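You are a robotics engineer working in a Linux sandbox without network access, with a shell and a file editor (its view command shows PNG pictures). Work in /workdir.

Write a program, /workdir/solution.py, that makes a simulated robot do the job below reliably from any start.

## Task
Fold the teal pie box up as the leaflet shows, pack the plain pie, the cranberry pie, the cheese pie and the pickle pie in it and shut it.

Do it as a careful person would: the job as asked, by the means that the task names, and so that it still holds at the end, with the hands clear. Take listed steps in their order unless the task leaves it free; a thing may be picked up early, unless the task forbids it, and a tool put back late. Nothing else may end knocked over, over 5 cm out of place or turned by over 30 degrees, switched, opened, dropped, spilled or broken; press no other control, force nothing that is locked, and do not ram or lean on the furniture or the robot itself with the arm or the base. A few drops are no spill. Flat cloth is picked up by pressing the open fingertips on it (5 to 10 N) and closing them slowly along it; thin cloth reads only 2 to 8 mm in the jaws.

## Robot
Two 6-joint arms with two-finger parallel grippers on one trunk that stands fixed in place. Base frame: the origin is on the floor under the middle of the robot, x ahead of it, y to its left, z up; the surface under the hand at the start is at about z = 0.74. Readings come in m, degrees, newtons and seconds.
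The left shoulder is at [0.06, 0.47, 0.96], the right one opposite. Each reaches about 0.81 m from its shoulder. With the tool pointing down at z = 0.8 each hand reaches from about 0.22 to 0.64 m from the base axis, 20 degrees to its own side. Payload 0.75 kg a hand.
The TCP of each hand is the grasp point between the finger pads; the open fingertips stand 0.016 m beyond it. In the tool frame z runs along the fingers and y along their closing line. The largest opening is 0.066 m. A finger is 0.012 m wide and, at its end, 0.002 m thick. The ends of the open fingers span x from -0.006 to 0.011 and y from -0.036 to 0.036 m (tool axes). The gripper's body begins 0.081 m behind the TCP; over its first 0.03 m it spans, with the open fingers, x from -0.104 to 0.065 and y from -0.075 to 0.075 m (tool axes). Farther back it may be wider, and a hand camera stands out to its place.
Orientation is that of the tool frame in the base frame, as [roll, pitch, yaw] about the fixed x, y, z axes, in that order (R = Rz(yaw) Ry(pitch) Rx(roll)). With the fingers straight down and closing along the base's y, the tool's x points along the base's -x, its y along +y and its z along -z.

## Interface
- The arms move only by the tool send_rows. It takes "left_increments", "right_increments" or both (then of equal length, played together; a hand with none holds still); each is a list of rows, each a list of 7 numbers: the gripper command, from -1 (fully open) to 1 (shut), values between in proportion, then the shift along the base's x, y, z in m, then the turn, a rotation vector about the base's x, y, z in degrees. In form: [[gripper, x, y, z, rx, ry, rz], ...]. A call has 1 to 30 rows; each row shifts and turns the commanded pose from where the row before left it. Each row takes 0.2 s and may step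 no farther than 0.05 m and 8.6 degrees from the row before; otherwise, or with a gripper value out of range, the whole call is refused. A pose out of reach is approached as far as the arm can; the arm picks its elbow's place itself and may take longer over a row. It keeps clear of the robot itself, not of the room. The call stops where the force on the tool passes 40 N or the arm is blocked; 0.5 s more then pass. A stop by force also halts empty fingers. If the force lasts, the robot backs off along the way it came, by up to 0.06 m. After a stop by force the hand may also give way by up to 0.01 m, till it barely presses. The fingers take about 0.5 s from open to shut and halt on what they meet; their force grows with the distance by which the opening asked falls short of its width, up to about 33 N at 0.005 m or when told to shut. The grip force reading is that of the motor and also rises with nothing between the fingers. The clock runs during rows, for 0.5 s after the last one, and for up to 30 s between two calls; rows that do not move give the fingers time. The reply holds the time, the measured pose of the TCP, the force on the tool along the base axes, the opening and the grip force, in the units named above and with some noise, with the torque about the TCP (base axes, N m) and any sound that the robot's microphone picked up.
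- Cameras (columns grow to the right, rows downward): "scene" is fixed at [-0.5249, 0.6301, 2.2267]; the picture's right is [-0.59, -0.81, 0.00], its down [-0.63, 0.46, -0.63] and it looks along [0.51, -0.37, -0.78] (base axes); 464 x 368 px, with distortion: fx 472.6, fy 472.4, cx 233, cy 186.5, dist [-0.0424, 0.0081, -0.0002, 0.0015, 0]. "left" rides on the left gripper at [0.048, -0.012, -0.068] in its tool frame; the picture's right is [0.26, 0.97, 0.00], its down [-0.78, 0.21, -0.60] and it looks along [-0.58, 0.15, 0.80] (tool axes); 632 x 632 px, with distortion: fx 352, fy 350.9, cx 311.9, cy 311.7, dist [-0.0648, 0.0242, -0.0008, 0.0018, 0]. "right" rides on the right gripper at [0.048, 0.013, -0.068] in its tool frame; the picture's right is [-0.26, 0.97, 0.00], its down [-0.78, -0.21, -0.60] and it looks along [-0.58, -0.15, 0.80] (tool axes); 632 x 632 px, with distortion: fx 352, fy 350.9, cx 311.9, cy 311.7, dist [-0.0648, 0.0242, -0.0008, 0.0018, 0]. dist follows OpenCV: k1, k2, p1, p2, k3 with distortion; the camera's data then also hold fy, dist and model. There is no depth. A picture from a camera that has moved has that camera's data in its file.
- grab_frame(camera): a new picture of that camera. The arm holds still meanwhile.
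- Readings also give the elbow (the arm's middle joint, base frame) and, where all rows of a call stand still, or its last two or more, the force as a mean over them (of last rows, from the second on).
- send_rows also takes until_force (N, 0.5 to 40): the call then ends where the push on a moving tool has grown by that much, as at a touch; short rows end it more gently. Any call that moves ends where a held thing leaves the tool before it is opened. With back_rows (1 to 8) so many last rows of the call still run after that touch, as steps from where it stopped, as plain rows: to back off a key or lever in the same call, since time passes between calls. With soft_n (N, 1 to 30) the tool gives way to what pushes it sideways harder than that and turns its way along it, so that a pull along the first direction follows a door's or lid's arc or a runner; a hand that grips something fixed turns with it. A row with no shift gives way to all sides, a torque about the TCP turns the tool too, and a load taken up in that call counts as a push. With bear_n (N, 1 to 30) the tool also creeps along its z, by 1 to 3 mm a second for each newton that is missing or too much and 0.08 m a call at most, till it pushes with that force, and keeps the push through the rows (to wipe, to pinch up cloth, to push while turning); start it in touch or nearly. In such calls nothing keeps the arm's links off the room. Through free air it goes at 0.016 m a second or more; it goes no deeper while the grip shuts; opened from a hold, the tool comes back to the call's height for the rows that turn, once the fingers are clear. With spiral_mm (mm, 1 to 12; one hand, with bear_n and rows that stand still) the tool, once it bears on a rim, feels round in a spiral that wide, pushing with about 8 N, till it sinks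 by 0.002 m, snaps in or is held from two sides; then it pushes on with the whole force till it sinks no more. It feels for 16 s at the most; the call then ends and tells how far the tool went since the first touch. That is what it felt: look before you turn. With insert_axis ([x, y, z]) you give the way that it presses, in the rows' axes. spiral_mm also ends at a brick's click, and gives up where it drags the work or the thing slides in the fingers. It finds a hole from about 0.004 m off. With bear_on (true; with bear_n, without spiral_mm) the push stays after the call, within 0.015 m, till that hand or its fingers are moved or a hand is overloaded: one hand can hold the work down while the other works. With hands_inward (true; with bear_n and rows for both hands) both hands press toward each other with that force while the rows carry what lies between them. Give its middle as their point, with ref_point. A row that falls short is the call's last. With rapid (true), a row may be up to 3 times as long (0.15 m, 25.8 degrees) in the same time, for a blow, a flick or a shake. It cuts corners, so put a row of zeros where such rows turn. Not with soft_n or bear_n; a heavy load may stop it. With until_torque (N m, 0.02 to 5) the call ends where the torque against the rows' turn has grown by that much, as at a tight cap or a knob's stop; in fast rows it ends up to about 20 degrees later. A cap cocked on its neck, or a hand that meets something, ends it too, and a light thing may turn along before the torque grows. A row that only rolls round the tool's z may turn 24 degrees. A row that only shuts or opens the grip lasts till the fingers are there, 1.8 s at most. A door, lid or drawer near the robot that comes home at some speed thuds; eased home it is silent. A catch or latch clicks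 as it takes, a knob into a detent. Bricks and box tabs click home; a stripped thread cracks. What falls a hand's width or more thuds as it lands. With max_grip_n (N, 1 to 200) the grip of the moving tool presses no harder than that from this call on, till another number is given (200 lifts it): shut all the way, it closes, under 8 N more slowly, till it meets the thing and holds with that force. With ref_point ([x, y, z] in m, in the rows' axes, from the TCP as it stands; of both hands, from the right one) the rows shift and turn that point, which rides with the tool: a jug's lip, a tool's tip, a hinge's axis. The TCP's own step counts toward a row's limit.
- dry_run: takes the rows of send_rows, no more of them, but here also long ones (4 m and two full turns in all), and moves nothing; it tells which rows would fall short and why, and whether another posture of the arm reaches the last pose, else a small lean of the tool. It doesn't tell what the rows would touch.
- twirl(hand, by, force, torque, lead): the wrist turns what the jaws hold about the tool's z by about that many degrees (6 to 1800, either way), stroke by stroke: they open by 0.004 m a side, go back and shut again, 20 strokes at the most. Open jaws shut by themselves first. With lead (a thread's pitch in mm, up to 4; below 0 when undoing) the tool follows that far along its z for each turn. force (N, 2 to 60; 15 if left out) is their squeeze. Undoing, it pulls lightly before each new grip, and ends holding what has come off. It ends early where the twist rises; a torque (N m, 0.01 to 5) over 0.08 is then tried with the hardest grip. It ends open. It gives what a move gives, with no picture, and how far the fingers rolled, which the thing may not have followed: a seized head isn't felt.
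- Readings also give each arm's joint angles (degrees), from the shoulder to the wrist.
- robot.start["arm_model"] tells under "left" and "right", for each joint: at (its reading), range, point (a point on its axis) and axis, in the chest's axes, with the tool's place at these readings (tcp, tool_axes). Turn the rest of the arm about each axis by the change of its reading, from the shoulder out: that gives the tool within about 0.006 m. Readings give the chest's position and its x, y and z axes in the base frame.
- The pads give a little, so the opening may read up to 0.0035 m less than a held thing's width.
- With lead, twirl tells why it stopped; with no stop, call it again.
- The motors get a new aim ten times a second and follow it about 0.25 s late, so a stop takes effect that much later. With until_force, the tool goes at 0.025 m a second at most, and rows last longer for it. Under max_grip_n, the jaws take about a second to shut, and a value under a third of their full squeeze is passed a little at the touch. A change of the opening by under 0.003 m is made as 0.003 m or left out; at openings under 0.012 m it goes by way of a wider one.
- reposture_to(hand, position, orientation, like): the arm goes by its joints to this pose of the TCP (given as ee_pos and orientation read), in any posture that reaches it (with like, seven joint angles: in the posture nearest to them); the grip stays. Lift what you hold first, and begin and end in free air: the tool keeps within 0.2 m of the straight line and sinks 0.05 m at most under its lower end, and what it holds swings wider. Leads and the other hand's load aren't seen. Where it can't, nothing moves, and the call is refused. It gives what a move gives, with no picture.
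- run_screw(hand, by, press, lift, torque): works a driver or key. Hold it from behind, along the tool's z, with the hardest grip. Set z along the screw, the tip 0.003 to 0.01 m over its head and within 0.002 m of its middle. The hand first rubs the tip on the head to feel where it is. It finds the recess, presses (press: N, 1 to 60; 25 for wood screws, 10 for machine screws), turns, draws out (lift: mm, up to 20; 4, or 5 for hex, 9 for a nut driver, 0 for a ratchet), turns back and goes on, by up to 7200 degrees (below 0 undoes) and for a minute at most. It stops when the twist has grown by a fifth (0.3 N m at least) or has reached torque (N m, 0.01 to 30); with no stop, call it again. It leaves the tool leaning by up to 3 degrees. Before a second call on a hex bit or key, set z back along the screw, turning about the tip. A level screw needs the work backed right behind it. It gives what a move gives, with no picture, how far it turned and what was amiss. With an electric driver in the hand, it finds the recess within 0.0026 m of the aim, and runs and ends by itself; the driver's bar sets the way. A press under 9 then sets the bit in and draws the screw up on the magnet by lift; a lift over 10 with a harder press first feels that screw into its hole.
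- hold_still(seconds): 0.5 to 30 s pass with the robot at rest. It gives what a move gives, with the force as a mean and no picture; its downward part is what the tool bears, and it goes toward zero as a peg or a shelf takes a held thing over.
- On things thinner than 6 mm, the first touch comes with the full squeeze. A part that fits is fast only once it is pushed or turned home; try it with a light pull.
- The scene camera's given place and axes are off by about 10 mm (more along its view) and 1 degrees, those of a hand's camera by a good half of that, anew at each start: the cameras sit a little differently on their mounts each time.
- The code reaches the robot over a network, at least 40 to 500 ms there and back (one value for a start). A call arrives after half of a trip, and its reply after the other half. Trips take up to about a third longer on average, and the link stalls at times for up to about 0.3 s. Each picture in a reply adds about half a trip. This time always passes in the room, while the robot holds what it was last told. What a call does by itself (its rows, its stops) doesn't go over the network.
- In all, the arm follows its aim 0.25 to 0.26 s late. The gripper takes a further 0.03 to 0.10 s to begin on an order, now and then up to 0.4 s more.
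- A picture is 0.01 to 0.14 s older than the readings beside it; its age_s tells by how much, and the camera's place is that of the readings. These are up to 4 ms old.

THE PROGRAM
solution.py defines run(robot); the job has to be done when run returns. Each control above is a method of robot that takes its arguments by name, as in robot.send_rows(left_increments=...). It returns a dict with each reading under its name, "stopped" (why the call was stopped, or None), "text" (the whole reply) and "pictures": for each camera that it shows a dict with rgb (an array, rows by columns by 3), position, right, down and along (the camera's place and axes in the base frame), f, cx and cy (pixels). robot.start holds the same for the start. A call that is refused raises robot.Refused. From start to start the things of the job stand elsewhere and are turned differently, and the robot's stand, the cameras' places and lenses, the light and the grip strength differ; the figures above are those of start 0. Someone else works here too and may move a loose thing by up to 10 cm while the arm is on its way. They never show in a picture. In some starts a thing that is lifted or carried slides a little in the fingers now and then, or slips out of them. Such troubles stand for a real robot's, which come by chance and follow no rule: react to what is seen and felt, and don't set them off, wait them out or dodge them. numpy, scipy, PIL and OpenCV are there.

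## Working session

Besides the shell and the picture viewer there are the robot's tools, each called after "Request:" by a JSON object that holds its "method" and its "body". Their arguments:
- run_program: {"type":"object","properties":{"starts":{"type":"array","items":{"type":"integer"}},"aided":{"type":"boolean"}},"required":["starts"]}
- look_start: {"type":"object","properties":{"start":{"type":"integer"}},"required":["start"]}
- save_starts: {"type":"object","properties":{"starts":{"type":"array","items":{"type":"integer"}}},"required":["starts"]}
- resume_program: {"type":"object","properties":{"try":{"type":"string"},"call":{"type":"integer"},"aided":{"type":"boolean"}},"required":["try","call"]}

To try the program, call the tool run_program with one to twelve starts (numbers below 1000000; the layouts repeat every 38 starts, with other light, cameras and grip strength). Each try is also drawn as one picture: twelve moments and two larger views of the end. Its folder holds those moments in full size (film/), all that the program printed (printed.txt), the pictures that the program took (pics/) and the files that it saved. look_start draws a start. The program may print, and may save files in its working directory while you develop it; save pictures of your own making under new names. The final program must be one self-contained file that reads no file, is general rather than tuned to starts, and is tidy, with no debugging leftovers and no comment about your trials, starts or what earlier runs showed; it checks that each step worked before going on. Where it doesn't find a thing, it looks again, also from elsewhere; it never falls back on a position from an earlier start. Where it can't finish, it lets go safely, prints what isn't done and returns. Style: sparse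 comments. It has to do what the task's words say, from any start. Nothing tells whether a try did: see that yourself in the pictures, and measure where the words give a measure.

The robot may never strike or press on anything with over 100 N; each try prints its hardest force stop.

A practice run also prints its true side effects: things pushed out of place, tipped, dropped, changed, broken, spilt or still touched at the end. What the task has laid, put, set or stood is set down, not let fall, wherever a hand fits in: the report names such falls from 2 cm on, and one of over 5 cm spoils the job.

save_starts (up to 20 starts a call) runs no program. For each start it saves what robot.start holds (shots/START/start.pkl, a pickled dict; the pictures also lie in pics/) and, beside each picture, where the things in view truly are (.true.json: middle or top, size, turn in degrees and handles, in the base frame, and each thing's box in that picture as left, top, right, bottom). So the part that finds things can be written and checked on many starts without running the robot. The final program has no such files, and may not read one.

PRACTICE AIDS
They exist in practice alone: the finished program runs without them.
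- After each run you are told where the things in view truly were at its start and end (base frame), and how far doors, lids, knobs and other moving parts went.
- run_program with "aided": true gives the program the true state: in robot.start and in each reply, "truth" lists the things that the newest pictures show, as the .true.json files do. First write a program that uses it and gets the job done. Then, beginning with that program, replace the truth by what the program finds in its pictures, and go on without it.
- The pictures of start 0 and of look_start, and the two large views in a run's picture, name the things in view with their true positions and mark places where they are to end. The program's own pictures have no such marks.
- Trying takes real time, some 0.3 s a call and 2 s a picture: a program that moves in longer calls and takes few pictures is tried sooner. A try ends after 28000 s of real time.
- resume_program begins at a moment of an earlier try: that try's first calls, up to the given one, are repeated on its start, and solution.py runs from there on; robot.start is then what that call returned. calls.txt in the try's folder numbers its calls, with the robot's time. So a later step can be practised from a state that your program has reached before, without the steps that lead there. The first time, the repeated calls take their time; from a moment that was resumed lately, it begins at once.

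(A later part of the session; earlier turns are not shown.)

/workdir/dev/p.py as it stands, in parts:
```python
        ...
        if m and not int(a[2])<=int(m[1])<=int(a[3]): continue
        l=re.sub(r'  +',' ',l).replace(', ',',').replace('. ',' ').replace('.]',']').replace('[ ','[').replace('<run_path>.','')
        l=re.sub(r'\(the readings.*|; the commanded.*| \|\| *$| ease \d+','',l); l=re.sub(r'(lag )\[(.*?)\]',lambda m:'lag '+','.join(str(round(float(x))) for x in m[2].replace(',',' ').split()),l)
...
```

Request:
{"method": "run_program", "body": {"starts": [11,15,18,19,21,23,29,32,34,35,36,37], "aided": true}}

```text
start 11: the program ran to its end; ended at 1958 s after 618 calls; force stops 0; side effects: none; picture: runs/077_start11/film.png
truly, at the start (base frame, m): teal pie box middle [0.319, 0.141, 0.741], turned 11.0 degrees; plain pie middle [0.401, -0.197, 0.76], turned 144.0 degrees; teal pie box inside top [0.319, 0.142, 0.743], turned 11.0 degrees; cranberry pie middle [0.329, -0.145, 0.76], turned -176.0 degrees; cheese pie middle [0.35, -0.268, 0.76], turned -136.0 degrees; teal pie box front wall middle [0.341, 0.028, 0.741], turned to -0.0 degrees (shut 90.0, open 0.0); teal pie box wall top middle [0.346, 0.003, 0.741], turned to 0.0 degrees (shut 90.0, open 0.0); teal pie box inner wall middle [0.351, -0.022, 0.741], turned to 0.0 degrees (shut 90.0, open 0.0); teal pie box right front ear middle [0.448, 0.047, 0.741], turned to -0.0 degrees (shut 90.0, open 0.0); teal pie box left front ear middle [0.234, 0.005, 0.741], turned to -0.0 degrees (shut 90.0, open 0.0); teal pie box right side middle [0.426, 0.161, 0.741], turned to 0.0 degrees (shut 90.0, open 0.0); teal pie box left side middle [0.212, 0.12, 0.741],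 turned to 0.0 degrees (shut 90.0, open 0.0); teal pie box back wall middle [0.298, 0.253, 0.741], turned to -0.0 degrees (shut 90.0, open 0.0); teal pie box right back ear middle [0.405, 0.273, 0.741], turned to 0.0 degrees (shut 90.0, open 0.0); teal pie box left back ear middle [0.191, 0.231, 0.741], turned to 0.0 degrees (shut 90.0, open 0.0); pie tray middle [0.339, -0.207, 0.744], turned 144.0 degrees
truly, at the end (base frame, m): teal pie box middle [0.327, 0.034, 0.741], turned -1.0 degrees; teal pie box inside top [0.327, 0.035, 0.743], turned -1.0 degrees
truly, parts that move: teal pie box front wall turns from 90 (shut) to 0 (open) degrees: -0 at the start, -0.9 to 91.8 on the way, 89.5 at the end; teal pie box wall top turns from 90 (shut) to 0 (open) degrees: 0 at the start, 0 to 97.8 on the way, 79.4 at the end; teal pie box inner wall turns from 90 (shut) to 0 (open) degrees: 0 at the start, 0 to 109.8 on the way, 99.5 at the end; teal pie box right front ear turns from 90 (shut) to 0 (open) degrees: -0 at the start, -42.1 to 137.5 on the way, 89.6 at the end; teal pie box left front ear turns from 90 (shut) to 0 (open) degrees: -0 at the start, -59.1 to 138.9 on the way, 89.6 at the end; teal pie box right side turns from 90 (shut) to 0 (open) degrees: 0 at the start, 0 to 149.9 on the way, 90.9 at the end; teal pie box left side turns from 90 (shut) to 0 (open) degrees: 0 at the start, 0 to 154.6 on the way, 89.4 at the end; teal pie box back wall turns from 90 (shut) to 0 (open) degrees: -0 at the start, -0.2 to 90.7 on the way, 89 at the end

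start 15: the program ran to its end; ended at 1967 s after 596 calls; force stops 1, the hardest at 40 N; side effects: none; picture: runs/077_start15/film.png
truly, at the start (base frame, m): teal pie box middle [0.429, 0.093, 0.741], turned -25.0 degrees; plain pie middle [0.354, -0.196, 0.76], turned -173.0 degrees; teal pie box inside top [0.43, 0.094, 0.743], turned -25.0 degrees; cranberry pie middle [0.266, -0.206, 0.76], turned -133.0 degrees; cheese pie middle [0.364, -0.283, 0.76], turned -93.0 degrees; pickle pie middle [0.276, -0.293, 0.76], turned -53.0 degrees; teal pie box front wall middle [0.381, -0.011, 0.741], turned to -0.0 degrees (shut 90.0, open 0.0); teal pie box wall top middle [0.371, -0.035, 0.741], turned to 0.0 degrees (shut 90.0, open 0.0); teal pie box inner wall middle [0.36, -0.058, 0.741], turned to 0.0 degrees (shut 90.0, open 0.0); teal pie box left front ear middle [0.281, 0.032, 0.741], turned to -0.0 degrees (shut 90.0, open 0.0); teal pie box left side middle [0.33, 0.138, 0.741], turned to 0.0 degrees (shut 90.0, open 0.0); teal pie box right front ear middle [0.479, -0.059, 0.741], turned to -0.0 degrees (shut 90.0, open 0.0); teal pie box right side middle [0.528, 0.047, 0.741], turned to 0.0 degrees (shut 90.0, open 0.0); teal pie box back wall middle [0.477, 0.196, 0.741], turned to -0.0 degrees (shut 90.0, open 0.0); teal pie box left back ear middle [0.378, 0.242, 0.741], turned to 0.0 degrees (shut 90.0, open 0.0); pie tray middle [0.315, -0.245, 0.744], turned -173.0 degrees
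truly, at the end (base frame, m): pie tray middle [0.315, -0.245, 0.744], turned -173.0 degrees
truly, parts that move: teal pie box front wall turns from 90 (shut) to 0 (open) degrees: -0 at the start, -4.2 to 92.3 on the way, 89.5 at the end; teal pie box wall top turns from 90 (shut) to 0 (open) degrees: 0 at the start, 0 to 97.4 on the way, 79.6 at the end; teal pie box inner wall turns from 90 (shut) to 0 (open) degrees: 0 at the start, 0 to 108.4 on the way, 99.4 at the end; teal pie box left front ear turns from 90 (shut) to 0 (open) degrees: -0 at the start, -41.4 to 139.3 on the way, 89.6 at the end; teal pie box left side turns from 90 (shut) to 0 (open) degrees: 0 at the start, 0 to 149.7 on the way, 89.4 at the end; teal pie box right front ear turns from 90 (shut) to 0 (open) degrees: -0 at the start, -49.8 to 134.5 on the way, 89.6 at the end; teal pie box right side turns from 90 (shut) to 0 (open) degrees: 0 at the start, 0 to 151.9 on the way, 89.4 at the end; teal pie box back wall turns from 90 (shut) to 0 (open) degrees: -0 at the start, -0.3 to 90.6 on the way, 89.3 at the end

start 18: the program ran to its end; ended at 2156 s after 689 calls; force stops 1, the hardest at 40 N; side effects: none; picture: runs/077_start18/film.png
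truly, at the start (base frame, m): teal pie box middle [0.41, 0.076, 0.741], turned -2.0 degrees; plain pie middle [0.463, -0.286, 0.76], turned 26.0 degrees; teal pie box inside top [0.41, 0.077, 0.743], turned -2.0 degrees; cranberry pie middle [0.542, -0.248, 0.76], turned 66.0 degrees; cheese pie middle [0.425, -0.207, 0.76], turned 106.0 degrees; pickle pie middle [0.504, -0.169, 0.76], turned 146.0 degrees; pie tray middle [0.484, -0.227, 0.744], turned 26.0 degrees; teal pie box left side middle [0.301, 0.079, 0.741], turned to 0.0 degrees (shut 90.0, open 0.0); teal pie box inner wall middle [0.406, -0.09, 0.741], turned to 0.0 degrees (shut 90.0, open 0.0); teal pie box wall top middle [0.406, -0.064, 0.741], turned to -0.0 degrees (shut 90.0, open 0.0); teal pie box left front ear middle [0.298, -0.038, 0.741], turned to -0.0 degrees (shut 90.0, open 0.0); teal pie box left back ear middle [0.305, 0.192, 0.741], turned to 0.0 degrees (shut 90.0, open 0.0); teal pie box front wall middle [0.407, -0.039, 0.741], turned to -0.0 degrees (shut 90.0, open 0.0); teal pie box right front ear middle [0.516, -0.044, 0.741], turned to -0.0 degrees (shut 90.0, open 0.0); teal pie box back wall middle [0.414, 0.19, 0.741], turned to -0.0 degrees (shut 90.0, open 0.0); teal pie box right side middle [0.519, 0.073, 0.741], turned to 0.0 degrees (shut 90.0, open 0.0)
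truly, at the end (base frame, m): teal pie box inside top [0.372, -0.018, 0.743], turned -3.0 degrees
truly, parts that move: teal pie box left side turns from 90 (shut) to 0 (open) degrees: 0 at the start, 0 to 147.4 on the way, 89.4 at the end; teal pie box inner wall turns from 90 (shut) to 0 (open) degrees: 0 at the start, 0 to 109.8 on the way, 99.4 at the end; teal pie box wall top turns from 90 (shut) to 0 (open) degrees: -0 at the start, -0 to 98.4 on the way, 79.5 at the end; teal pie box left front ear turns from 90 (shut) to 0 (open) degrees: -0 at the start, -31.7 to 142.7 on the way, 89.6 at the end; teal pie box left back ear turns from 90 (shut) to 0 (open) degrees: 0 at the start, -31.6 to 134.5 on the way, 89.5 at the end; teal pie box front wall turns from 90 (shut) to 0 (open) degrees: -0 at the start, -0 to 95.7 on the way, 89.5 at the end; teal pie box right front ear turns from 90 (shut) to 0 (open) degrees: -0 at the start, -27.6 to 126.8 on the way, 89.6 at the end; teal pie box back wall turns from 90 (shut) to 0 (open) degrees: -0 at the start, -0.1 to 90.6 on the way, 89.7 at the end

start 19: the program ran to its end; ended at 1819 s after 563 calls; force stops 0; side effects: none; picture: runs/077_start19/film.png
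truly, at the start (base frame, m): teal pie box middle [0.414, 0.127, 0.741], turned 4.0 degrees; plain pie middle [0.295, -0.282, 0.76], turned -18.0 degrees; teal pie box inside top [0.414, 0.129, 0.743], turned 4.0 degrees; cranberry pie middle [0.379, -0.31, 0.76], turned 22.0 degrees; cheese pie middle [0.323, -0.199, 0.76], turned 62.0 degrees; pickle pie middle [0.406, -0.226, 0.76], turned 102.0 degrees; teal pie box left side middle [0.305, 0.119, 0.741], turned to 0.0 degrees (shut 90.0, open 0.0); teal pie box left front ear middle [0.314, 0.003, 0.741], turned to -0.0 degrees (shut 90.0, open 0.0); teal pie box front wall middle [0.423, 0.013, 0.741], turned to -0.0 degrees (shut 90.0, open 0.0); teal pie box wall top middle [0.425, -0.013, 0.741], turned to -0.0 degrees (shut 90.0, open 0.0); pie tray middle [0.351, -0.254, 0.744], turned -18.0 degrees; teal pie box inner wall middle [0.427, -0.038, 0.741], turned to 0.0 degrees (shut 90.0, open 0.0); teal pie box left back ear middle [0.297, 0.232, 0.741], turned to 0.0 degrees (shut 90.0, open 0.0); teal pie box back wall middle [0.406, 0.241, 0.741], turned to -0.0 degrees (shut 90.0, open 0.0); teal pie box right side middle [0.523, 0.136, 0.741], turned to 0.0 degrees (shut 90.0, open 0.0); teal pie box right front ear middle [0.532, 0.019, 0.741], turned to -0.0 degrees (shut 90.0, open 0.0)
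truly, at the end (base frame, m): pie tray middle [0.351, -0.254, 0.744], turned -18.0 degrees
truly, parts that move: teal pie box left side turns from 90 (shut) to 0 (open) degrees: 0 at the start, 0 to 151 on the way, 89.4 at the end; teal pie box left front ear turns from 90 (shut) to 0 (open) degrees: -0 at the start, -46.6 to 138.7 on the way, 89.6 at the end; teal pie box front wall turns from 90 (shut) to 0 (open) degrees: -0 at the start, -2.5 to 92.1 on the way, 89.5 at the end; teal pie box wall top turns from 90 (shut) to 0 (open) degrees: -0 at the start, -0.1 to 98.2 on the way, 79.5 at the end; teal pie box inner wall turns from 90 (shut) to 0 (open) degrees: 0 at the start, 0 to 109.9 on the way, 99.4 at the end; teal pie box left back ear turns from 90 (shut) to 0 (open) degrees: 0 at the start, -46.6 to 137.5 on the way, 89.5 at the end; teal pie box back wall turns from 90 (shut) to 0 (open) degrees: -0 at the start, -0.2 to 90.6 on the way, 89.8 at the end; teal pie box right side turns from 90 (shut) to 0 (open) degrees: 0 at the start, 0 to 150.1 on the way, 89.4 at the end

start 21: the program ran to its end; ended at 1655 s after 541 calls; force stops 0; side effects: none; picture: runs/077_start21/film.png
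truly, at the start (base frame, m): teal pie box middle [0.444, 0.159, 0.741], turned 9.0 degrees; plain pie middle [0.403, -0.158, 0.76], turned -128.0 degrees; teal pie box inside top [0.444, 0.16, 0.743], turned 9.0 degrees; cranberry pie middle [0.349, -0.227, 0.76], turned -88.0 degrees; cheese pie middle [0.472, -0.211, 0.76], turned -48.0 degrees; pickle pie middle [0.418, -0.281, 0.76], turned -8.0 degrees; pie tray middle [0.411, -0.219, 0.744], turned -128.0 degrees; teal pie box left side middle [0.337, 0.141, 0.741], turned to 0.0 degrees (shut 90.0, open 0.0); teal pie box left front ear middle [0.356, 0.026, 0.741], turned to -0.0 degrees (shut 90.0, open 0.0); teal pie box front wall middle [0.463, 0.046, 0.741], turned to -0.0 degrees (shut 90.0, open 0.0); teal pie box wall top middle [0.467, 0.02, 0.741], turned to 0.0 degrees (shut 90.0, open 0.0); teal pie box inner wall middle [0.472, -0.005, 0.741], turned to 0.0 degrees (shut 90.0, open 0.0); teal pie box left back ear middle [0.318, 0.253, 0.741], turned to 0.0 degrees (shut 90.0, open 0.0); teal pie box back wall middle [0.426, 0.271, 0.741], turned to -0.0 degrees (shut 90.0, open 0.0); teal pie box right side middle [0.552, 0.177, 0.741], turned to 0.0 degrees (shut 90.0, open 0.0); teal pie box right front ear middle [0.571, 0.061, 0.741], turned to -0.0 degrees (shut 90.0, open 0.0)
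truly, at the end (base frame, m): pie tray middle [0.411, -0.222, 0.744], turned -128.0 degrees
truly, parts that move: teal pie box left side turns from 90 (shut) to 0 (open) degrees: 0 at the start, 0 to 153.7 on the way, 89.6 at the end; teal pie box left front ear turns from 90 (shut) to 0 (open) degrees: -0 at the start, -54.6 to 138.5 on the way, 89.6 at the end; teal pie box front wall turns from 90 (shut) to 0 (open) degrees: -0 at the start, -2.5 to 90.8 on the way, 89.5 at the end; teal pie box wall top turns from 90 (shut) to 0 (open) degrees: 0 at the start, 0 to 98.6 on the way, 79.7 at the end; teal pie box inner wall turns from 90 (shut) to 0 (open) degrees: 0 at the start, 0 to 109.4 on the way, 99.4 at the end; teal pie box left back ear turns from 90 (shut) to 0 (open) degrees: 0 at the start, -56.3 to 136.5 on the way, 89.4 at the end; teal pie box back wall turns from 90 (shut) to 0 (open) degrees: -0 at the start, -0.4 to 90.7 on the way, 87.4 at the end; teal pie box right side turns from 90 (shut) to 0 (open) degrees: 0 at the start, 0 to 154 on the way, 89.6 at the end

start 23: the program ran to its end; ended at 1799 s after 622 calls; force stops 1, the hardest at 40 N; side effects: none; picture: runs/077_start23/film.png
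truly, at the start (base frame, m): teal pie box middle [0.359, 0.158, 0.741], turned 16.0 degrees; plain pie middle [0.494, -0.215, 0.76], turned 125.0 degrees; teal pie box inside top [0.359, 0.159, 0.743], turned 16.0 degrees; cranberry pie middle [0.443, -0.143, 0.76], turned 165.0 degrees; cheese pie middle [0.422, -0.266, 0.76], turned -155.0 degrees; pickle pie middle [0.371, -0.194, 0.76], turned -115.0 degrees; teal pie box front wall middle [0.391, 0.048, 0.741], turned to -0.0 degrees (shut 90.0, open 0.0); teal pie box left side middle [0.254, 0.128, 0.741], turned to 0.0 degrees (shut 90.0, open 0.0); teal pie box wall top middle [0.398, 0.023, 0.741], turned to 0.0 degrees (shut 90.0, open 0.0); teal pie box left front ear middle [0.286, 0.015, 0.741], turned to -0.0 degrees (shut 90.0, open 0.0); teal pie box inner wall middle [0.405, -0.001, 0.741], turned to 0.0 degrees (shut 90.0, open 0.0); teal pie box right side middle [0.464, 0.188, 0.741], turned to 0.0 degrees (shut 90.0, open 0.0); teal pie box right front ear middle [0.496, 0.076, 0.741], turned to -0.0 degrees (shut 90.0, open 0.0); teal pie box back wall middle [0.327, 0.268, 0.741], turned to -0.0 degrees (shut 90.0, open 0.0); teal pie box left back ear middle [0.223, 0.237, 0.741], turned to 0.0 degrees (shut 90.0, open 0.0); pie tray middle [0.433, -0.205, 0.744], turned 125.0 degrees
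truly, at the end (base frame, m): teal pie box middle [0.339, 0.007, 0.741], turned 0.0 degrees; teal pie box inside top [0.339, 0.009, 0.743], turned 0.0 degrees
truly, parts that move: teal pie box front wall turns from 90 (shut) to 0 (open) degrees: -0 at the start, -0 to 90.8 on the way, 89.5 at the end; teal pie box left side turns from 90 (shut) to 0 (open) degrees: 0 at the start, 0 to 147.8 on the way, 89.4 at the end; teal pie box wall top turns from 90 (shut) to 0 (open) degrees: 0 at the start, 0 to 97.9 on the way, 79.3 at the end; teal pie box left front ear turns from 90 (shut) to 0 (open) degrees: -0 at the start, -33.7 to 140.2 on the way, 89.6 at the end; teal pie box inner wall turns from 90 (shut) to 0 (open) degrees: 0 at the start, 0 to 109.5 on the way, 99.6 at the end; teal pie box right side turns from 90 (shut) to 0 (open) degrees: 0 at the start, 0 to 158.5 on the way, 89.4 at the end; teal pie box right front ear turns from 90 (shut) to 0 (open) degrees: -0 at the start, -71.5 to 133.3 on the way, 89.9 at the end; teal pie box back wall turns from 90 (shut) to 0 (open) degrees: -0 at the start, -0.2 to 90.6 on the way, 89.5 at the end

start 29: the program ran to its end; ended at 1906 s after 628 calls; force stops 1, the hardest at 40 N; side effects: none; picture: runs/077_start29/film.png
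truly, at the start (base frame, m): teal pie box middle [0.406, 0.131, 0.741], turned 27.0 degrees; plain pie middle [0.462, -0.343, 0.76], turned 76.0 degrees; teal pie box inside top [0.405, 0.132, 0.743], turned 27.0 degrees; cranberry pie middle [0.484, -0.258, 0.76], turned 116.0 degrees; cheese pie middle [0.377, -0.321, 0.76], turned 156.0 degrees; pickle pie middle [0.398, -0.236, 0.76], turned -164.0 degrees; teal pie box left side middle [0.309, 0.08, 0.741], turned to 0.0 degrees (shut 90.0, open 0.0); pie tray middle [0.43, -0.289, 0.744], turned 76.0 degrees; teal pie box left front ear middle [0.363, -0.023, 0.741], turned to -0.0 degrees (shut 90.0, open 0.0); teal pie box front wall middle [0.459, 0.029, 0.741], turned to -0.0 degrees (shut 90.0, open 0.0); teal pie box wall top middle [0.471, 0.006, 0.741], turned to -0.0 degrees (shut 90.0, open 0.0); teal pie box left back ear middle [0.257, 0.181, 0.741], turned to 0.0 degrees (shut 90.0, open 0.0); teal pie box inner wall middle [0.483, -0.016, 0.741], turned to 0.0 degrees (shut 90.0, open 0.0); teal pie box back wall middle [0.354, 0.232, 0.741], turned to -0.0 degrees (shut 90.0, open 0.0); teal pie box right side middle [0.503, 0.181, 0.741], turned to 0.0 degrees (shut 90.0, open 0.0); teal pie box right front ear middle [0.557, 0.077, 0.741], turned to -0.0 degrees (shut 90.0, open 0.0)
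truly, at the end (base frame, m): pie tray middle [0.43, -0.289, 0.744], turned 76.0 degrees
truly, parts that move: teal pie box left side turns from 90 (shut) to 0 (open) degrees: 0 at the start, 0 to 149.2 on the way, 89.4 at the end; teal pie box left front ear turns from 90 (shut) to 0 (open) degrees: -0 at the start, -39.6 to 137.4 on the way, 89.6 at the end; teal pie box front wall turns from 90 (shut) to 0 (open) degrees: -0 at the start, -0.7 to 91.1 on the way, 89.5 at the end; teal pie box wall top turns from 90 (shut) to 0 (open) degrees: -0 at the start, -0 to 97.9 on the way, 79.7 at the end; teal pie box left back ear turns from 90 (shut) to 0 (open) degrees: 0 at the start, -39.5 to 134.7 on the way, 89.6 at the end; teal pie box inner wall turns from 90 (shut) to 0 (open) degrees: 0 at the start, 0 to 110 on the way, 99.3 at the end; teal pie box back wall turns from 90 (shut) to 0 (open) degrees: -0 at the start, -0.1 to 90.6 on the way, 89.9 at the end; teal pie box right side turns from 90 (shut) to 0 (open) degrees: 0 at the start, 0 to 153.8 on the way, 89.4 at the end

start 32: the program ran to its end; ended at 1801 s after 611 calls; force stops 1, the hardest at 40 N; side effects: none; picture: runs/077_start32/film.png
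truly, at the start (base frame, m): teal pie box middle [0.29, 0.067, 0.741], turned 1.0 degrees; plain pie middle [0.412, -0.222, 0.76], turned -106.0 degrees; teal pie box inside top [0.29, 0.069, 0.743], turned 1.0 degrees; cranberry pie middle [0.387, -0.307, 0.76], turned -66.0 degrees; cheese pie middle [0.496, -0.247, 0.76], turned -26.0 degrees; pickle pie middle [0.472, -0.331, 0.76], turned 14.0 degrees; teal pie box right side middle [0.399, 0.069, 0.741], turned to 0.0 degrees (shut 90.0, open 0.0); teal pie box right front ear middle [0.401, -0.047, 0.741], turned to -0.0 degrees (shut 90.0, open 0.0); teal pie box front wall middle [0.292, -0.047, 0.741], turned to -0.0 degrees (shut 90.0, open 0.0); teal pie box wall top middle [0.293, -0.073, 0.741], turned to 0.0 degrees (shut 90.0, open 0.0); teal pie box inner wall middle [0.293, -0.099, 0.741], turned to 0.0 degrees (shut 90.0, open 0.0); teal pie box right back ear middle [0.396, 0.183, 0.741], turned to 0.0 degrees (shut 90.0, open 0.0); teal pie box back wall middle [0.287, 0.181, 0.741], turned to -0.0 degrees (shut 90.0, open 0.0); teal pie box left side middle [0.18, 0.064, 0.741], turned to -0.0 degrees (shut 90.0, open 0.0); teal pie box left front ear middle [0.183, -0.052, 0.741], turned to -0.0 degrees (shut 90.0, open 0.0); teal pie box left back ear middle [0.178, 0.178, 0.741], turned to 0.0 degrees (shut 90.0, open 0.0)
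truly, at the end (base frame, m): teal pie box inside top [0.34, -0.004, 0.743], turned 0.0 degrees; pie tray middle [0.442, -0.277, 0.744], turned -106.0 degrees
truly, parts that move: teal pie box right side turns from 90 (shut) to 0 (open) degrees: 0 at the start, 0 to 149.5 on the way, 89.4 at the end; teal pie box right front ear turns from 90 (shut) to 0 (open) degrees: -0 at the start, -40.6 to 131 on the way, 89.8 at the end; teal pie box front wall turns from 90 (shut) to 0 (open) degrees: -0 at the start, -0.3 to 92.8 on the way, 89.5 at the end; teal pie box wall top turns from 90 (shut) to 0 (open) degrees: 0 at the start, 0 to 98.3 on the way, 79.7 at the end; teal pie box inner wall turns from 90 (shut) to 0 (open) degrees: 0 at the start, 0 to 109.1 on the way, 99.3 at the end; teal pie box right back ear turns from 90 (shut) to 0 (open) degrees: 0 at the start, -40.5 to 137.6 on the way, 90.6 at the end; teal pie box back wall turns from 90 (shut) to 0 (open) degrees: -0 at the start, -0.1 to 90.6 on the way, 89.3 at the end; teal pie box left side turns from 90 (shut) to 0 (open) degrees: -0 at the start, -0 to 150.8 on the way, 89.4 at the end

start 34: the program ran to its end; ended at 2293 s after 704 calls; force stops 3, the hardest at 40 N; side effects: none; picture: runs/077_start34/film.png
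truly, at the start (base frame, m): teal pie box middle [0.321, 0.171, 0.741], turned 25.0 degrees; plain pie middle [0.351, -0.303, 0.76], turned 48.0 degrees; teal pie box inside top [0.32, 0.172, 0.743], turned 25.0 degrees; cranberry pie middle [0.409, -0.238, 0.76], turned 88.0 degrees; cheese pie middle [0.285, -0.244, 0.76], turned 128.0 degrees; pickle pie middle [0.344, -0.179, 0.76], turned 168.0 degrees; teal pie box front wall middle [0.368, 0.067, 0.741], turned to -0.0 degrees (shut 90.0, open 0.0); teal pie box wall top middle [0.379, 0.043, 0.741], turned to -0.0 degrees (shut 90.0, open 0.0); teal pie box inner wall middle [0.39, 0.02, 0.741], turned to 0.0 degrees (shut 90.0, open 0.0); teal pie box left front ear middle [0.27, 0.019, 0.741], turned to -0.0 degrees (shut 90.0, open 0.0); teal pie box right front ear middle [0.469, 0.11, 0.741], turned to -0.0 degrees (shut 90.0, open 0.0); teal pie box left side middle [0.222, 0.125, 0.741], turned to 0.0 degrees (shut 90.0, open 0.0); teal pie box right side middle [0.42, 0.216, 0.741], turned to 0.0 degrees (shut 90.0, open 0.0); pie box leaflet middle [0.595, 0.165, 0.873], turned -86.0 degrees; teal pie box back wall middle [0.273, 0.275, 0.741], turned to -0.0 degrees (shut 90.0, open 0.0); teal pie box left back ear middle [0.174, 0.229, 0.741], turned to 0.0 degrees (shut 90.0, open 0.0)
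truly, at the end (base frame, m): teal pie box inside top [0.349, -0.005, 0.743], turned 0.0 degrees; pie tray middle [0.347, -0.241, 0.744], turned 48.0 degrees
truly, parts that move: teal pie box front wall turns from 90 (shut) to 0 (open) degrees: -0 at the start, -0 to 92.4 on the way, 89.5 at the end; teal pie box wall top turns from 90 (shut) to 0 (open) degrees: -0 at the start, -0 to 98.5 on the way, 79.5 at the end; teal pie box inner wall turns from 90 (shut) to 0 (open) degrees: 0 at the start, 0 to 109.4 on the way, 99.4 at the end; teal pie box left front ear turns from 90 (shut) to 0 (open) degrees: -0 at the start, -46.2 to 139.6 on the way, 89.6 at the end; teal pie box right front ear turns from 90 (shut) to 0 (open) degrees: -0 at the start, -44.3 to 131.3 on the way, 89.6 at the end; teal pie box left side turns from 90 (shut) to 0 (open) degrees: 0 at the start, 0 to 151.9 on the way, 89.4 at the end; teal pie box right side turns from 90 (shut) to 0 (open) degrees: 0 at the start, 0 to 150.4 on the way, 89.4 at the end; teal pie box back wall turns from 90 (shut) to 0 (open) degrees: -0 at the start, -0.3 to 90.6 on the way, 89.8 at the end

start 35: the program ran to its end; ended at 1876 s after 554 calls; force stops 2, the hardest at 40 N; side effects: none; picture: runs/077_start35/film.png
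truly, at the start (base frame, m): teal pie box middle [0.374, 0.159, 0.741], turned 24.0 degrees; plain pie middle [0.429, -0.339, 0.76], turned 12.0 degrees; teal pie box inside top [0.373, 0.161, 0.743], turned 24.0 degrees; cranberry pie middle [0.515, -0.32, 0.76], turned 52.0 degrees; cheese pie middle [0.41, -0.253, 0.76], turned 92.0 degrees; pickle pie middle [0.496, -0.234, 0.76], turned 132.0 degrees; teal pie box left front ear middle [0.322, 0.008, 0.741], turned to -0.0 degrees (shut 90.0, open 0.0); teal pie box front wall middle [0.42, 0.055, 0.741], turned to -0.0 degrees (shut 90.0, open 0.0); teal pie box wall top middle [0.431, 0.031, 0.741], turned to -0.0 degrees (shut 90.0, open 0.0); teal pie box inner wall middle [0.441, 0.008, 0.741], turned to 0.0 degrees (shut 90.0, open 0.0); teal pie box left side middle [0.274, 0.114, 0.741], turned to 0.0 degrees (shut 90.0, open 0.0); teal pie box right front ear middle [0.521, 0.097, 0.741], turned to -0.0 degrees (shut 90.0, open 0.0); teal pie box right side middle [0.473, 0.204, 0.741], turned to 0.0 degrees (shut 90.0, open 0.0); teal pie box left back ear middle [0.228, 0.218, 0.741], turned to 0.0 degrees (shut 90.0, open 0.0); teal pie box back wall middle [0.327, 0.263, 0.741], turned to -0.0 degrees (shut 90.0, open 0.0); pie tray middle [0.463, -0.286, 0.744], turned 12.0 degrees
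truly, at the end (base frame, m): teal pie box inside top [0.343, -0.004, 0.743], turned 0.0 degrees; pie tray middle [0.463, -0.286, 0.744], turned 12.0 degrees
truly, parts that move: teal pie box left front ear turns from 90 (shut) to 0 (open) degrees: -0 at the start, -59.8 to 139.2 on the way, 89.6 at the end; teal pie box front wall turns from 90 (shut) to 0 (open) degrees: -0 at the start, -3.5 to 91.1 on the way, 89.5 at the end; teal pie box wall top turns from 90 (shut) to 0 (open) degrees: -0 at the start, -0 to 98.3 on the way, 79.7 at the end; teal pie box inner wall turns from 90 (shut) to 0 (open) degrees: 0 at the start, 0 to 109 on the way, 99.2 at the end; teal pie box left side turns from 90 (shut) to 0 (open) degrees: 0 at the start, 0 to 154.8 on the way, 89.4 at the end; teal pie box right front ear turns from 90 (shut) to 0 (open) degrees: -0 at the start, -58.4 to 138.3 on the way, 89.6 at the end; teal pie box right side turns from 90 (shut) to 0 (open) degrees: 0 at the start, 0 to 154.4 on the way, 89.4 at the end; teal pie box left back ear turns from 90 (shut) to 0 (open) degrees: 0 at the start, -59.8 to 137.2 on the way, 89.5 at the end

start 36: the program ran to its end; ended at 1800 s after 575 calls; force stops 0; side effects: none; picture: runs/077_start36/film.png
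truly, at the start (base frame, m): teal pie box middle [0.44, 0.125, 0.741], turned 28.0 degrees; plain pie middle [0.403, -0.272, 0.76], turned -34.0 degrees; teal pie box inside top [0.439, 0.127, 0.743], turned 28.0 degrees; cranberry pie middle [0.475, -0.321, 0.76], turned 6.0 degrees; cheese pie middle [0.452, -0.199, 0.76], turned 46.0 degrees; pickle pie middle [0.525, -0.248, 0.76], turned 86.0 degrees; teal pie box left side middle [0.343, 0.074, 0.741], turned to 0.0 degrees (shut 90.0, open 0.0); teal pie box left back ear middle [0.291, 0.175, 0.741], turned to 0.0 degrees (shut 90.0, open 0.0); teal pie box left front ear middle [0.398, -0.029, 0.741], turned to -0.0 degrees (shut 90.0, open 0.0); teal pie box back wall middle [0.386, 0.226, 0.741], turned to -0.0 degrees (shut 90.0, open 0.0); teal pie box front wall middle [0.493, 0.024, 0.741], turned to -0.0 degrees (shut 90.0, open 0.0); teal pie box wall top middle [0.506, 0.001, 0.741], turned to -0.0 degrees (shut 90.0, open 0.0); pie tray middle [0.464, -0.26, 0.744], turned -34.0 degrees; teal pie box inner wall middle [0.517, -0.021, 0.741], turned to 0.0 degrees (shut 90.0, open 0.0); teal pie box left lid wing middle [0.246, 0.278, 0.741], turned to 0.0 degrees (shut 90.0, open 0.0); teal pie box right side middle [0.536, 0.176, 0.741], turned to 0.0 degrees (shut 90.0, open 0.0)
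truly, at the end (base frame, m): pie tray middle [0.464, -0.26, 0.744], turned -34.0 degrees
truly, parts that move: teal pie box left side turns from 90 (shut) to 0 (open) degrees: 0 at the start, 0 to 146.7 on the way, 89.4 at the end; teal pie box left back ear turns from 90 (shut) to 0 (open) degrees: 0 at the start, -28.5 to 136.3 on the way, 89.5 at the end; teal pie box left front ear turns from 90 (shut) to 0 (open) degrees: -0 at the start, -28.5 to 139.5 on the way, 89.6 at the end; teal pie box back wall turns from 90 (shut) to 0 (open) degrees: -0 at the start, -0.1 to 90.6 on the way, 89.6 at the end; teal pie box front wall turns from 90 (shut) to 0 (open) degrees: -0 at the start, -0.6 to 91.4 on the way, 89.5 at the end; teal pie box wall top turns from 90 (shut) to 0 (open) degrees: -0 at the start, -0 to 98.6 on the way, 79.4 at the end; teal pie box inner wall turns from 90 (shut) to 0 (open) degrees: 0 at the start, 0 to 109.3 on the way, 99.5 at the end; teal pie box left lid wing turns from 90 (shut) to 0 (open) degrees: 0 at the start, 0 to 169.5 on the way, 98.8 at the end

start 37: the program ran to its end; ended at 240 s after 86 calls; force stops 0; side effects: none; picture: runs/077_start37/film.png
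truly, at the start (base frame, m): teal pie box middle [0.455, 0.035, 0.741], turned -4.0 degrees; plain pie middle [0.478, -0.328, 0.76], turned 91.0 degrees; teal pie box inside top [0.456, 0.037, 0.743], turned -4.0 degrees; cranberry pie middle [0.477, -0.24, 0.76], turned 131.0 degrees; cheese pie middle [0.39, -0.33, 0.76], turned 171.0 degrees; pickle pie middle [0.389, -0.242, 0.76], turned -149.0 degrees; pie tray middle [0.433, -0.285, 0.744], turned 91.0 degrees; teal pie box left side middle [0.346, 0.042, 0.741], turned to 0.0 degrees (shut 90.0, open 0.0); teal pie box left front ear middle [0.339, -0.075, 0.741], turned to -0.0 degrees (shut 90.0, open 0.0); teal pie box front wall middle [0.448, -0.079, 0.741], turned to -0.0 degrees (shut 90.0, open 0.0); teal pie box left back ear middle [0.354, 0.155, 0.741], turned to 0.0 degrees (shut 90.0, open 0.0); teal pie box wall top middle [0.446, -0.105, 0.741], turned to 0.0 degrees (shut 90.0, open 0.0); teal pie box inner wall middle [0.445, -0.13, 0.741], turned to 0.0 degrees (shut 90.0, open 0.0); teal pie box back wall middle [0.463, 0.149, 0.741], turned to -0.0 degrees (shut 90.0, open 0.0); teal pie box right side middle [0.564, 0.028, 0.741], turned to 0.0 degrees (shut 90.0, open 0.0); teal pie box right front ear middle [0.557, -0.089, 0.741], turned to -0.0 degrees (shut 90.0, open 0.0)
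truly, at the end (base frame, m): teal pie box middle [0.351, 0.048, 0.742], turned -4.0 degrees; plain pie middle [0.478, -0.328, 0.76], turned 91.0 degrees; teal pie box inside top [0.351, 0.049, 0.743], turned -4.0 degrees; cranberry pie middle [0.477, -0.24, 0.76], turned 131.0 degrees; cheese pie middle [0.39, -0.33, 0.76], turned 171.0 degrees; pickle pie middle [0.389, -0.242, 0.76], turned -149.0 degrees; teal pie box lid flap middle [0.374, 0.375, 0.741], turned to 0.0 degrees (shut 90.0, open 0.0); pie tray middle [0.433, -0.285, 0.744], turned 91.0 degrees; teal pie box lid middle [0.367, 0.27, 0.741], turned to 0.0 degrees (shut 90.0, open 0.0); teal pie box left lid wing middle [0.268, 0.28, 0.742], turned to 0.0 degrees (shut 90.0, open 0.0); teal pie box right lid wing middle [0.466, 0.266, 0.742], turned to 0.0 degrees (shut 90.0, open 0.0)
truly, parts that move: teal pie box left side turns from 90 (shut) to 0 (open) degrees: 0 at the start, 0 to 0 on the way, 0 at the end; teal pie box left front ear turns from 90 (shut) to 0 (open) degrees: -0 at the start, -0 to -0 on the way, 0 at the end; teal pie box front wall turns from 90 (shut) to 0 (open) degrees: -0 at the start, -0 to -0 on the way, 0 at the end; teal pie box left back ear turns from 90 (shut) to 0 (open) degrees: 0 at the start, 0 to 0 on the way, 0 at the end; teal pie box wall top turns from 90 (shut) to 0 (open) degrees: 0 at the start, 0 to 0 on the way, 0 at the end; teal pie box inner wall turns from 90 (shut) to 0 (open) degrees: 0 at the start, 0 to 0 on the way, 0 at the end; teal pie box back wall turns from 90 (shut) to 0 (open) degrees: -0 at the start, -0 to -0 on the way, -0 at the end; teal pie box right side turns from 90 (shut) to 0 (open) degrees: 0 at the start, 0 to 0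 on the way, 0 at the end
```

```bash
cd /workdir; for d in runs/077_*; do echo "## $d $(grep -c PLAN $d/dev.txt) plans; $(grep -E 'DONE|FAILED' $d/dev.txt | cut -c1-100) $(tail -1 $d/dev.txt | grep -oE '(back|lid|flap|wing.|real)[= ][0-9]+' | tr '\n' ' ')"; awk '/==/{w=$0} /RECOVER|astray|drive False/{print "   ", substr(w,1,34) " | " substr($0,1,100)}' $d/dev.txt | sed 's/Astray: //; s/the force on the tool passed its limit.*//; s/== the //; s/  */ /g; s/<run_path>.//'; done; python3 dev/p.py 77 37
```

```text
## runs/077_start11 32 plans; 614 DONE real 3106 
 104 side- wall is not up | 137 drive False lag [-49.4 40.3 -14.9] box=415,124,23
 104 side- wall is not up | 152 drive False lag [-42.3 39.9 1.1] box=415,124,23
 104 side- wall is not up | 168 drive False lag [-53.8 46.5 -14.6] side-=29 box=414,125,23
## runs/077_start15 34 plans; 593 DONE real 3144 
 197 front wall is not locke | 281 RECOVER stopped in row 4 (left hand): 
 554 lid is not shut | 556 RECOVER the carton is not where it was
## runs/077_start18 34 plans; 683 DONE real 3106 
 118 side- wall is not up | 153 drive False lag [-13.6 -1.2 -11.1] side-=67 box=424,78,22
 359 back wall is not up | 373 RECOVER stopped in row 3 (right hand): 
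## runs/077_start19 31 plans; 560 DONE real 2942 
## runs/077_start21 31 plans; 536 DONE real 2763 
## runs/077_start23 33 plans; 616 DONE real 2832 
 95 side- wall is not up | 121 RECOVER stopped in row 4 (left hand): 
## runs/077_start29 33 plans; 623 DONE real 3082 
 108 side- wall is not up | 130 RECOVER stopped in row 2 (left hand): 
 465 lid's flap is not folde | 504 astray the plain pie is not where it was
 465 lid's flap is not folde | 504 RECOVER the plain pie is not where it was
## runs/077_start32 32 plans; 608 DONE real 2944 
 90 side- wall is not up | 119 drive False lag [-40.2 38. -3.1] side-=32 box=407,63,25
 183 front wall is not locke | 284 RECOVER stopped in row 4 (left hand): 
## runs/077_start34 39 plans; 701 DONE real 3712 
 84 side- wall is not up | 110 RECOVER stopped in row 3 (left hand): 
 84 side- wall is not up | 129 RECOVER stopped in row 4 (left hand): 
 239 front wall is not locke | 344 RECOVER stopped in row 4 (left hand): 
 377 bear+ ear is not in | 386 RECOVER stopped in row 6 (left hand): the arm was blocked (hand on something 
## runs/077_start35 29 plans; 551 DONE real 2940 
 46 side+ wall is not up | 67 RECOVER stopped in row 4 (right hand): 
 101 side- wall is not up | 110 RECOVER stopped in row 3 (left hand): 
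 101 side- wall is not up | 137 drive False lag [-45.4 49.7 -6.6] side-=30 box=375,161,29
## runs/077_start36 31 plans; 570 DONE real 2921 
 105 side- wall is not up | 122 drive False lag [-23.2 2.8 -18.7] side-=77 box=350,95,26
## runs/077_start37 2 plans; 77 FAILED folding up the sides Trouble(Astray("out of reach, approached as far as the arm can: row 1 real 302 
 56 side+ wall is not up | 74 RECOVER out of reach, approached as far as the arm can: row 1 (row 1: the arm 
#### 077_start37
56 == the side+ wall is not up
56 SLIDE to [330,60] -4
57 PLAN 0.54 l+0 at [3,45,20]
65 SEE l [360,49] -4 || box=352,50,-4
65 PLAN 2.10 l+1 at [123,56,24] hold [-44,46]
74 ! right hand out of reach,approached as far as the arm can: row 1 (row 1: the arm would meet the robot's body; short by 0.007 m and 1.0 degrees)
74 RECOVER Astray: out of reach,approached as far as the arm can: row 1 (row 1: the arm would meet the robot's body; short by 0.007 m and 1.0 degrees
75 ! right hand out of reach,approached as far as the arm can: row 1 (row 1: the arm would meet the robot's body; short by 0.02 m and 3.0 degrees)
76 ! right hand out of reach,approached as far as the arm can: row 1 (row 1: the arm would meet the robot's body; short by 0.021 m and 3.0 degrees)
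77 FAILED folding up the sides Trouble(Astray("out of reach,approached as far as the arm can: row 1 (row 1: the arm would meet the robot's body; short by 0.021 
86 END box=351,48,-4 real 302
```

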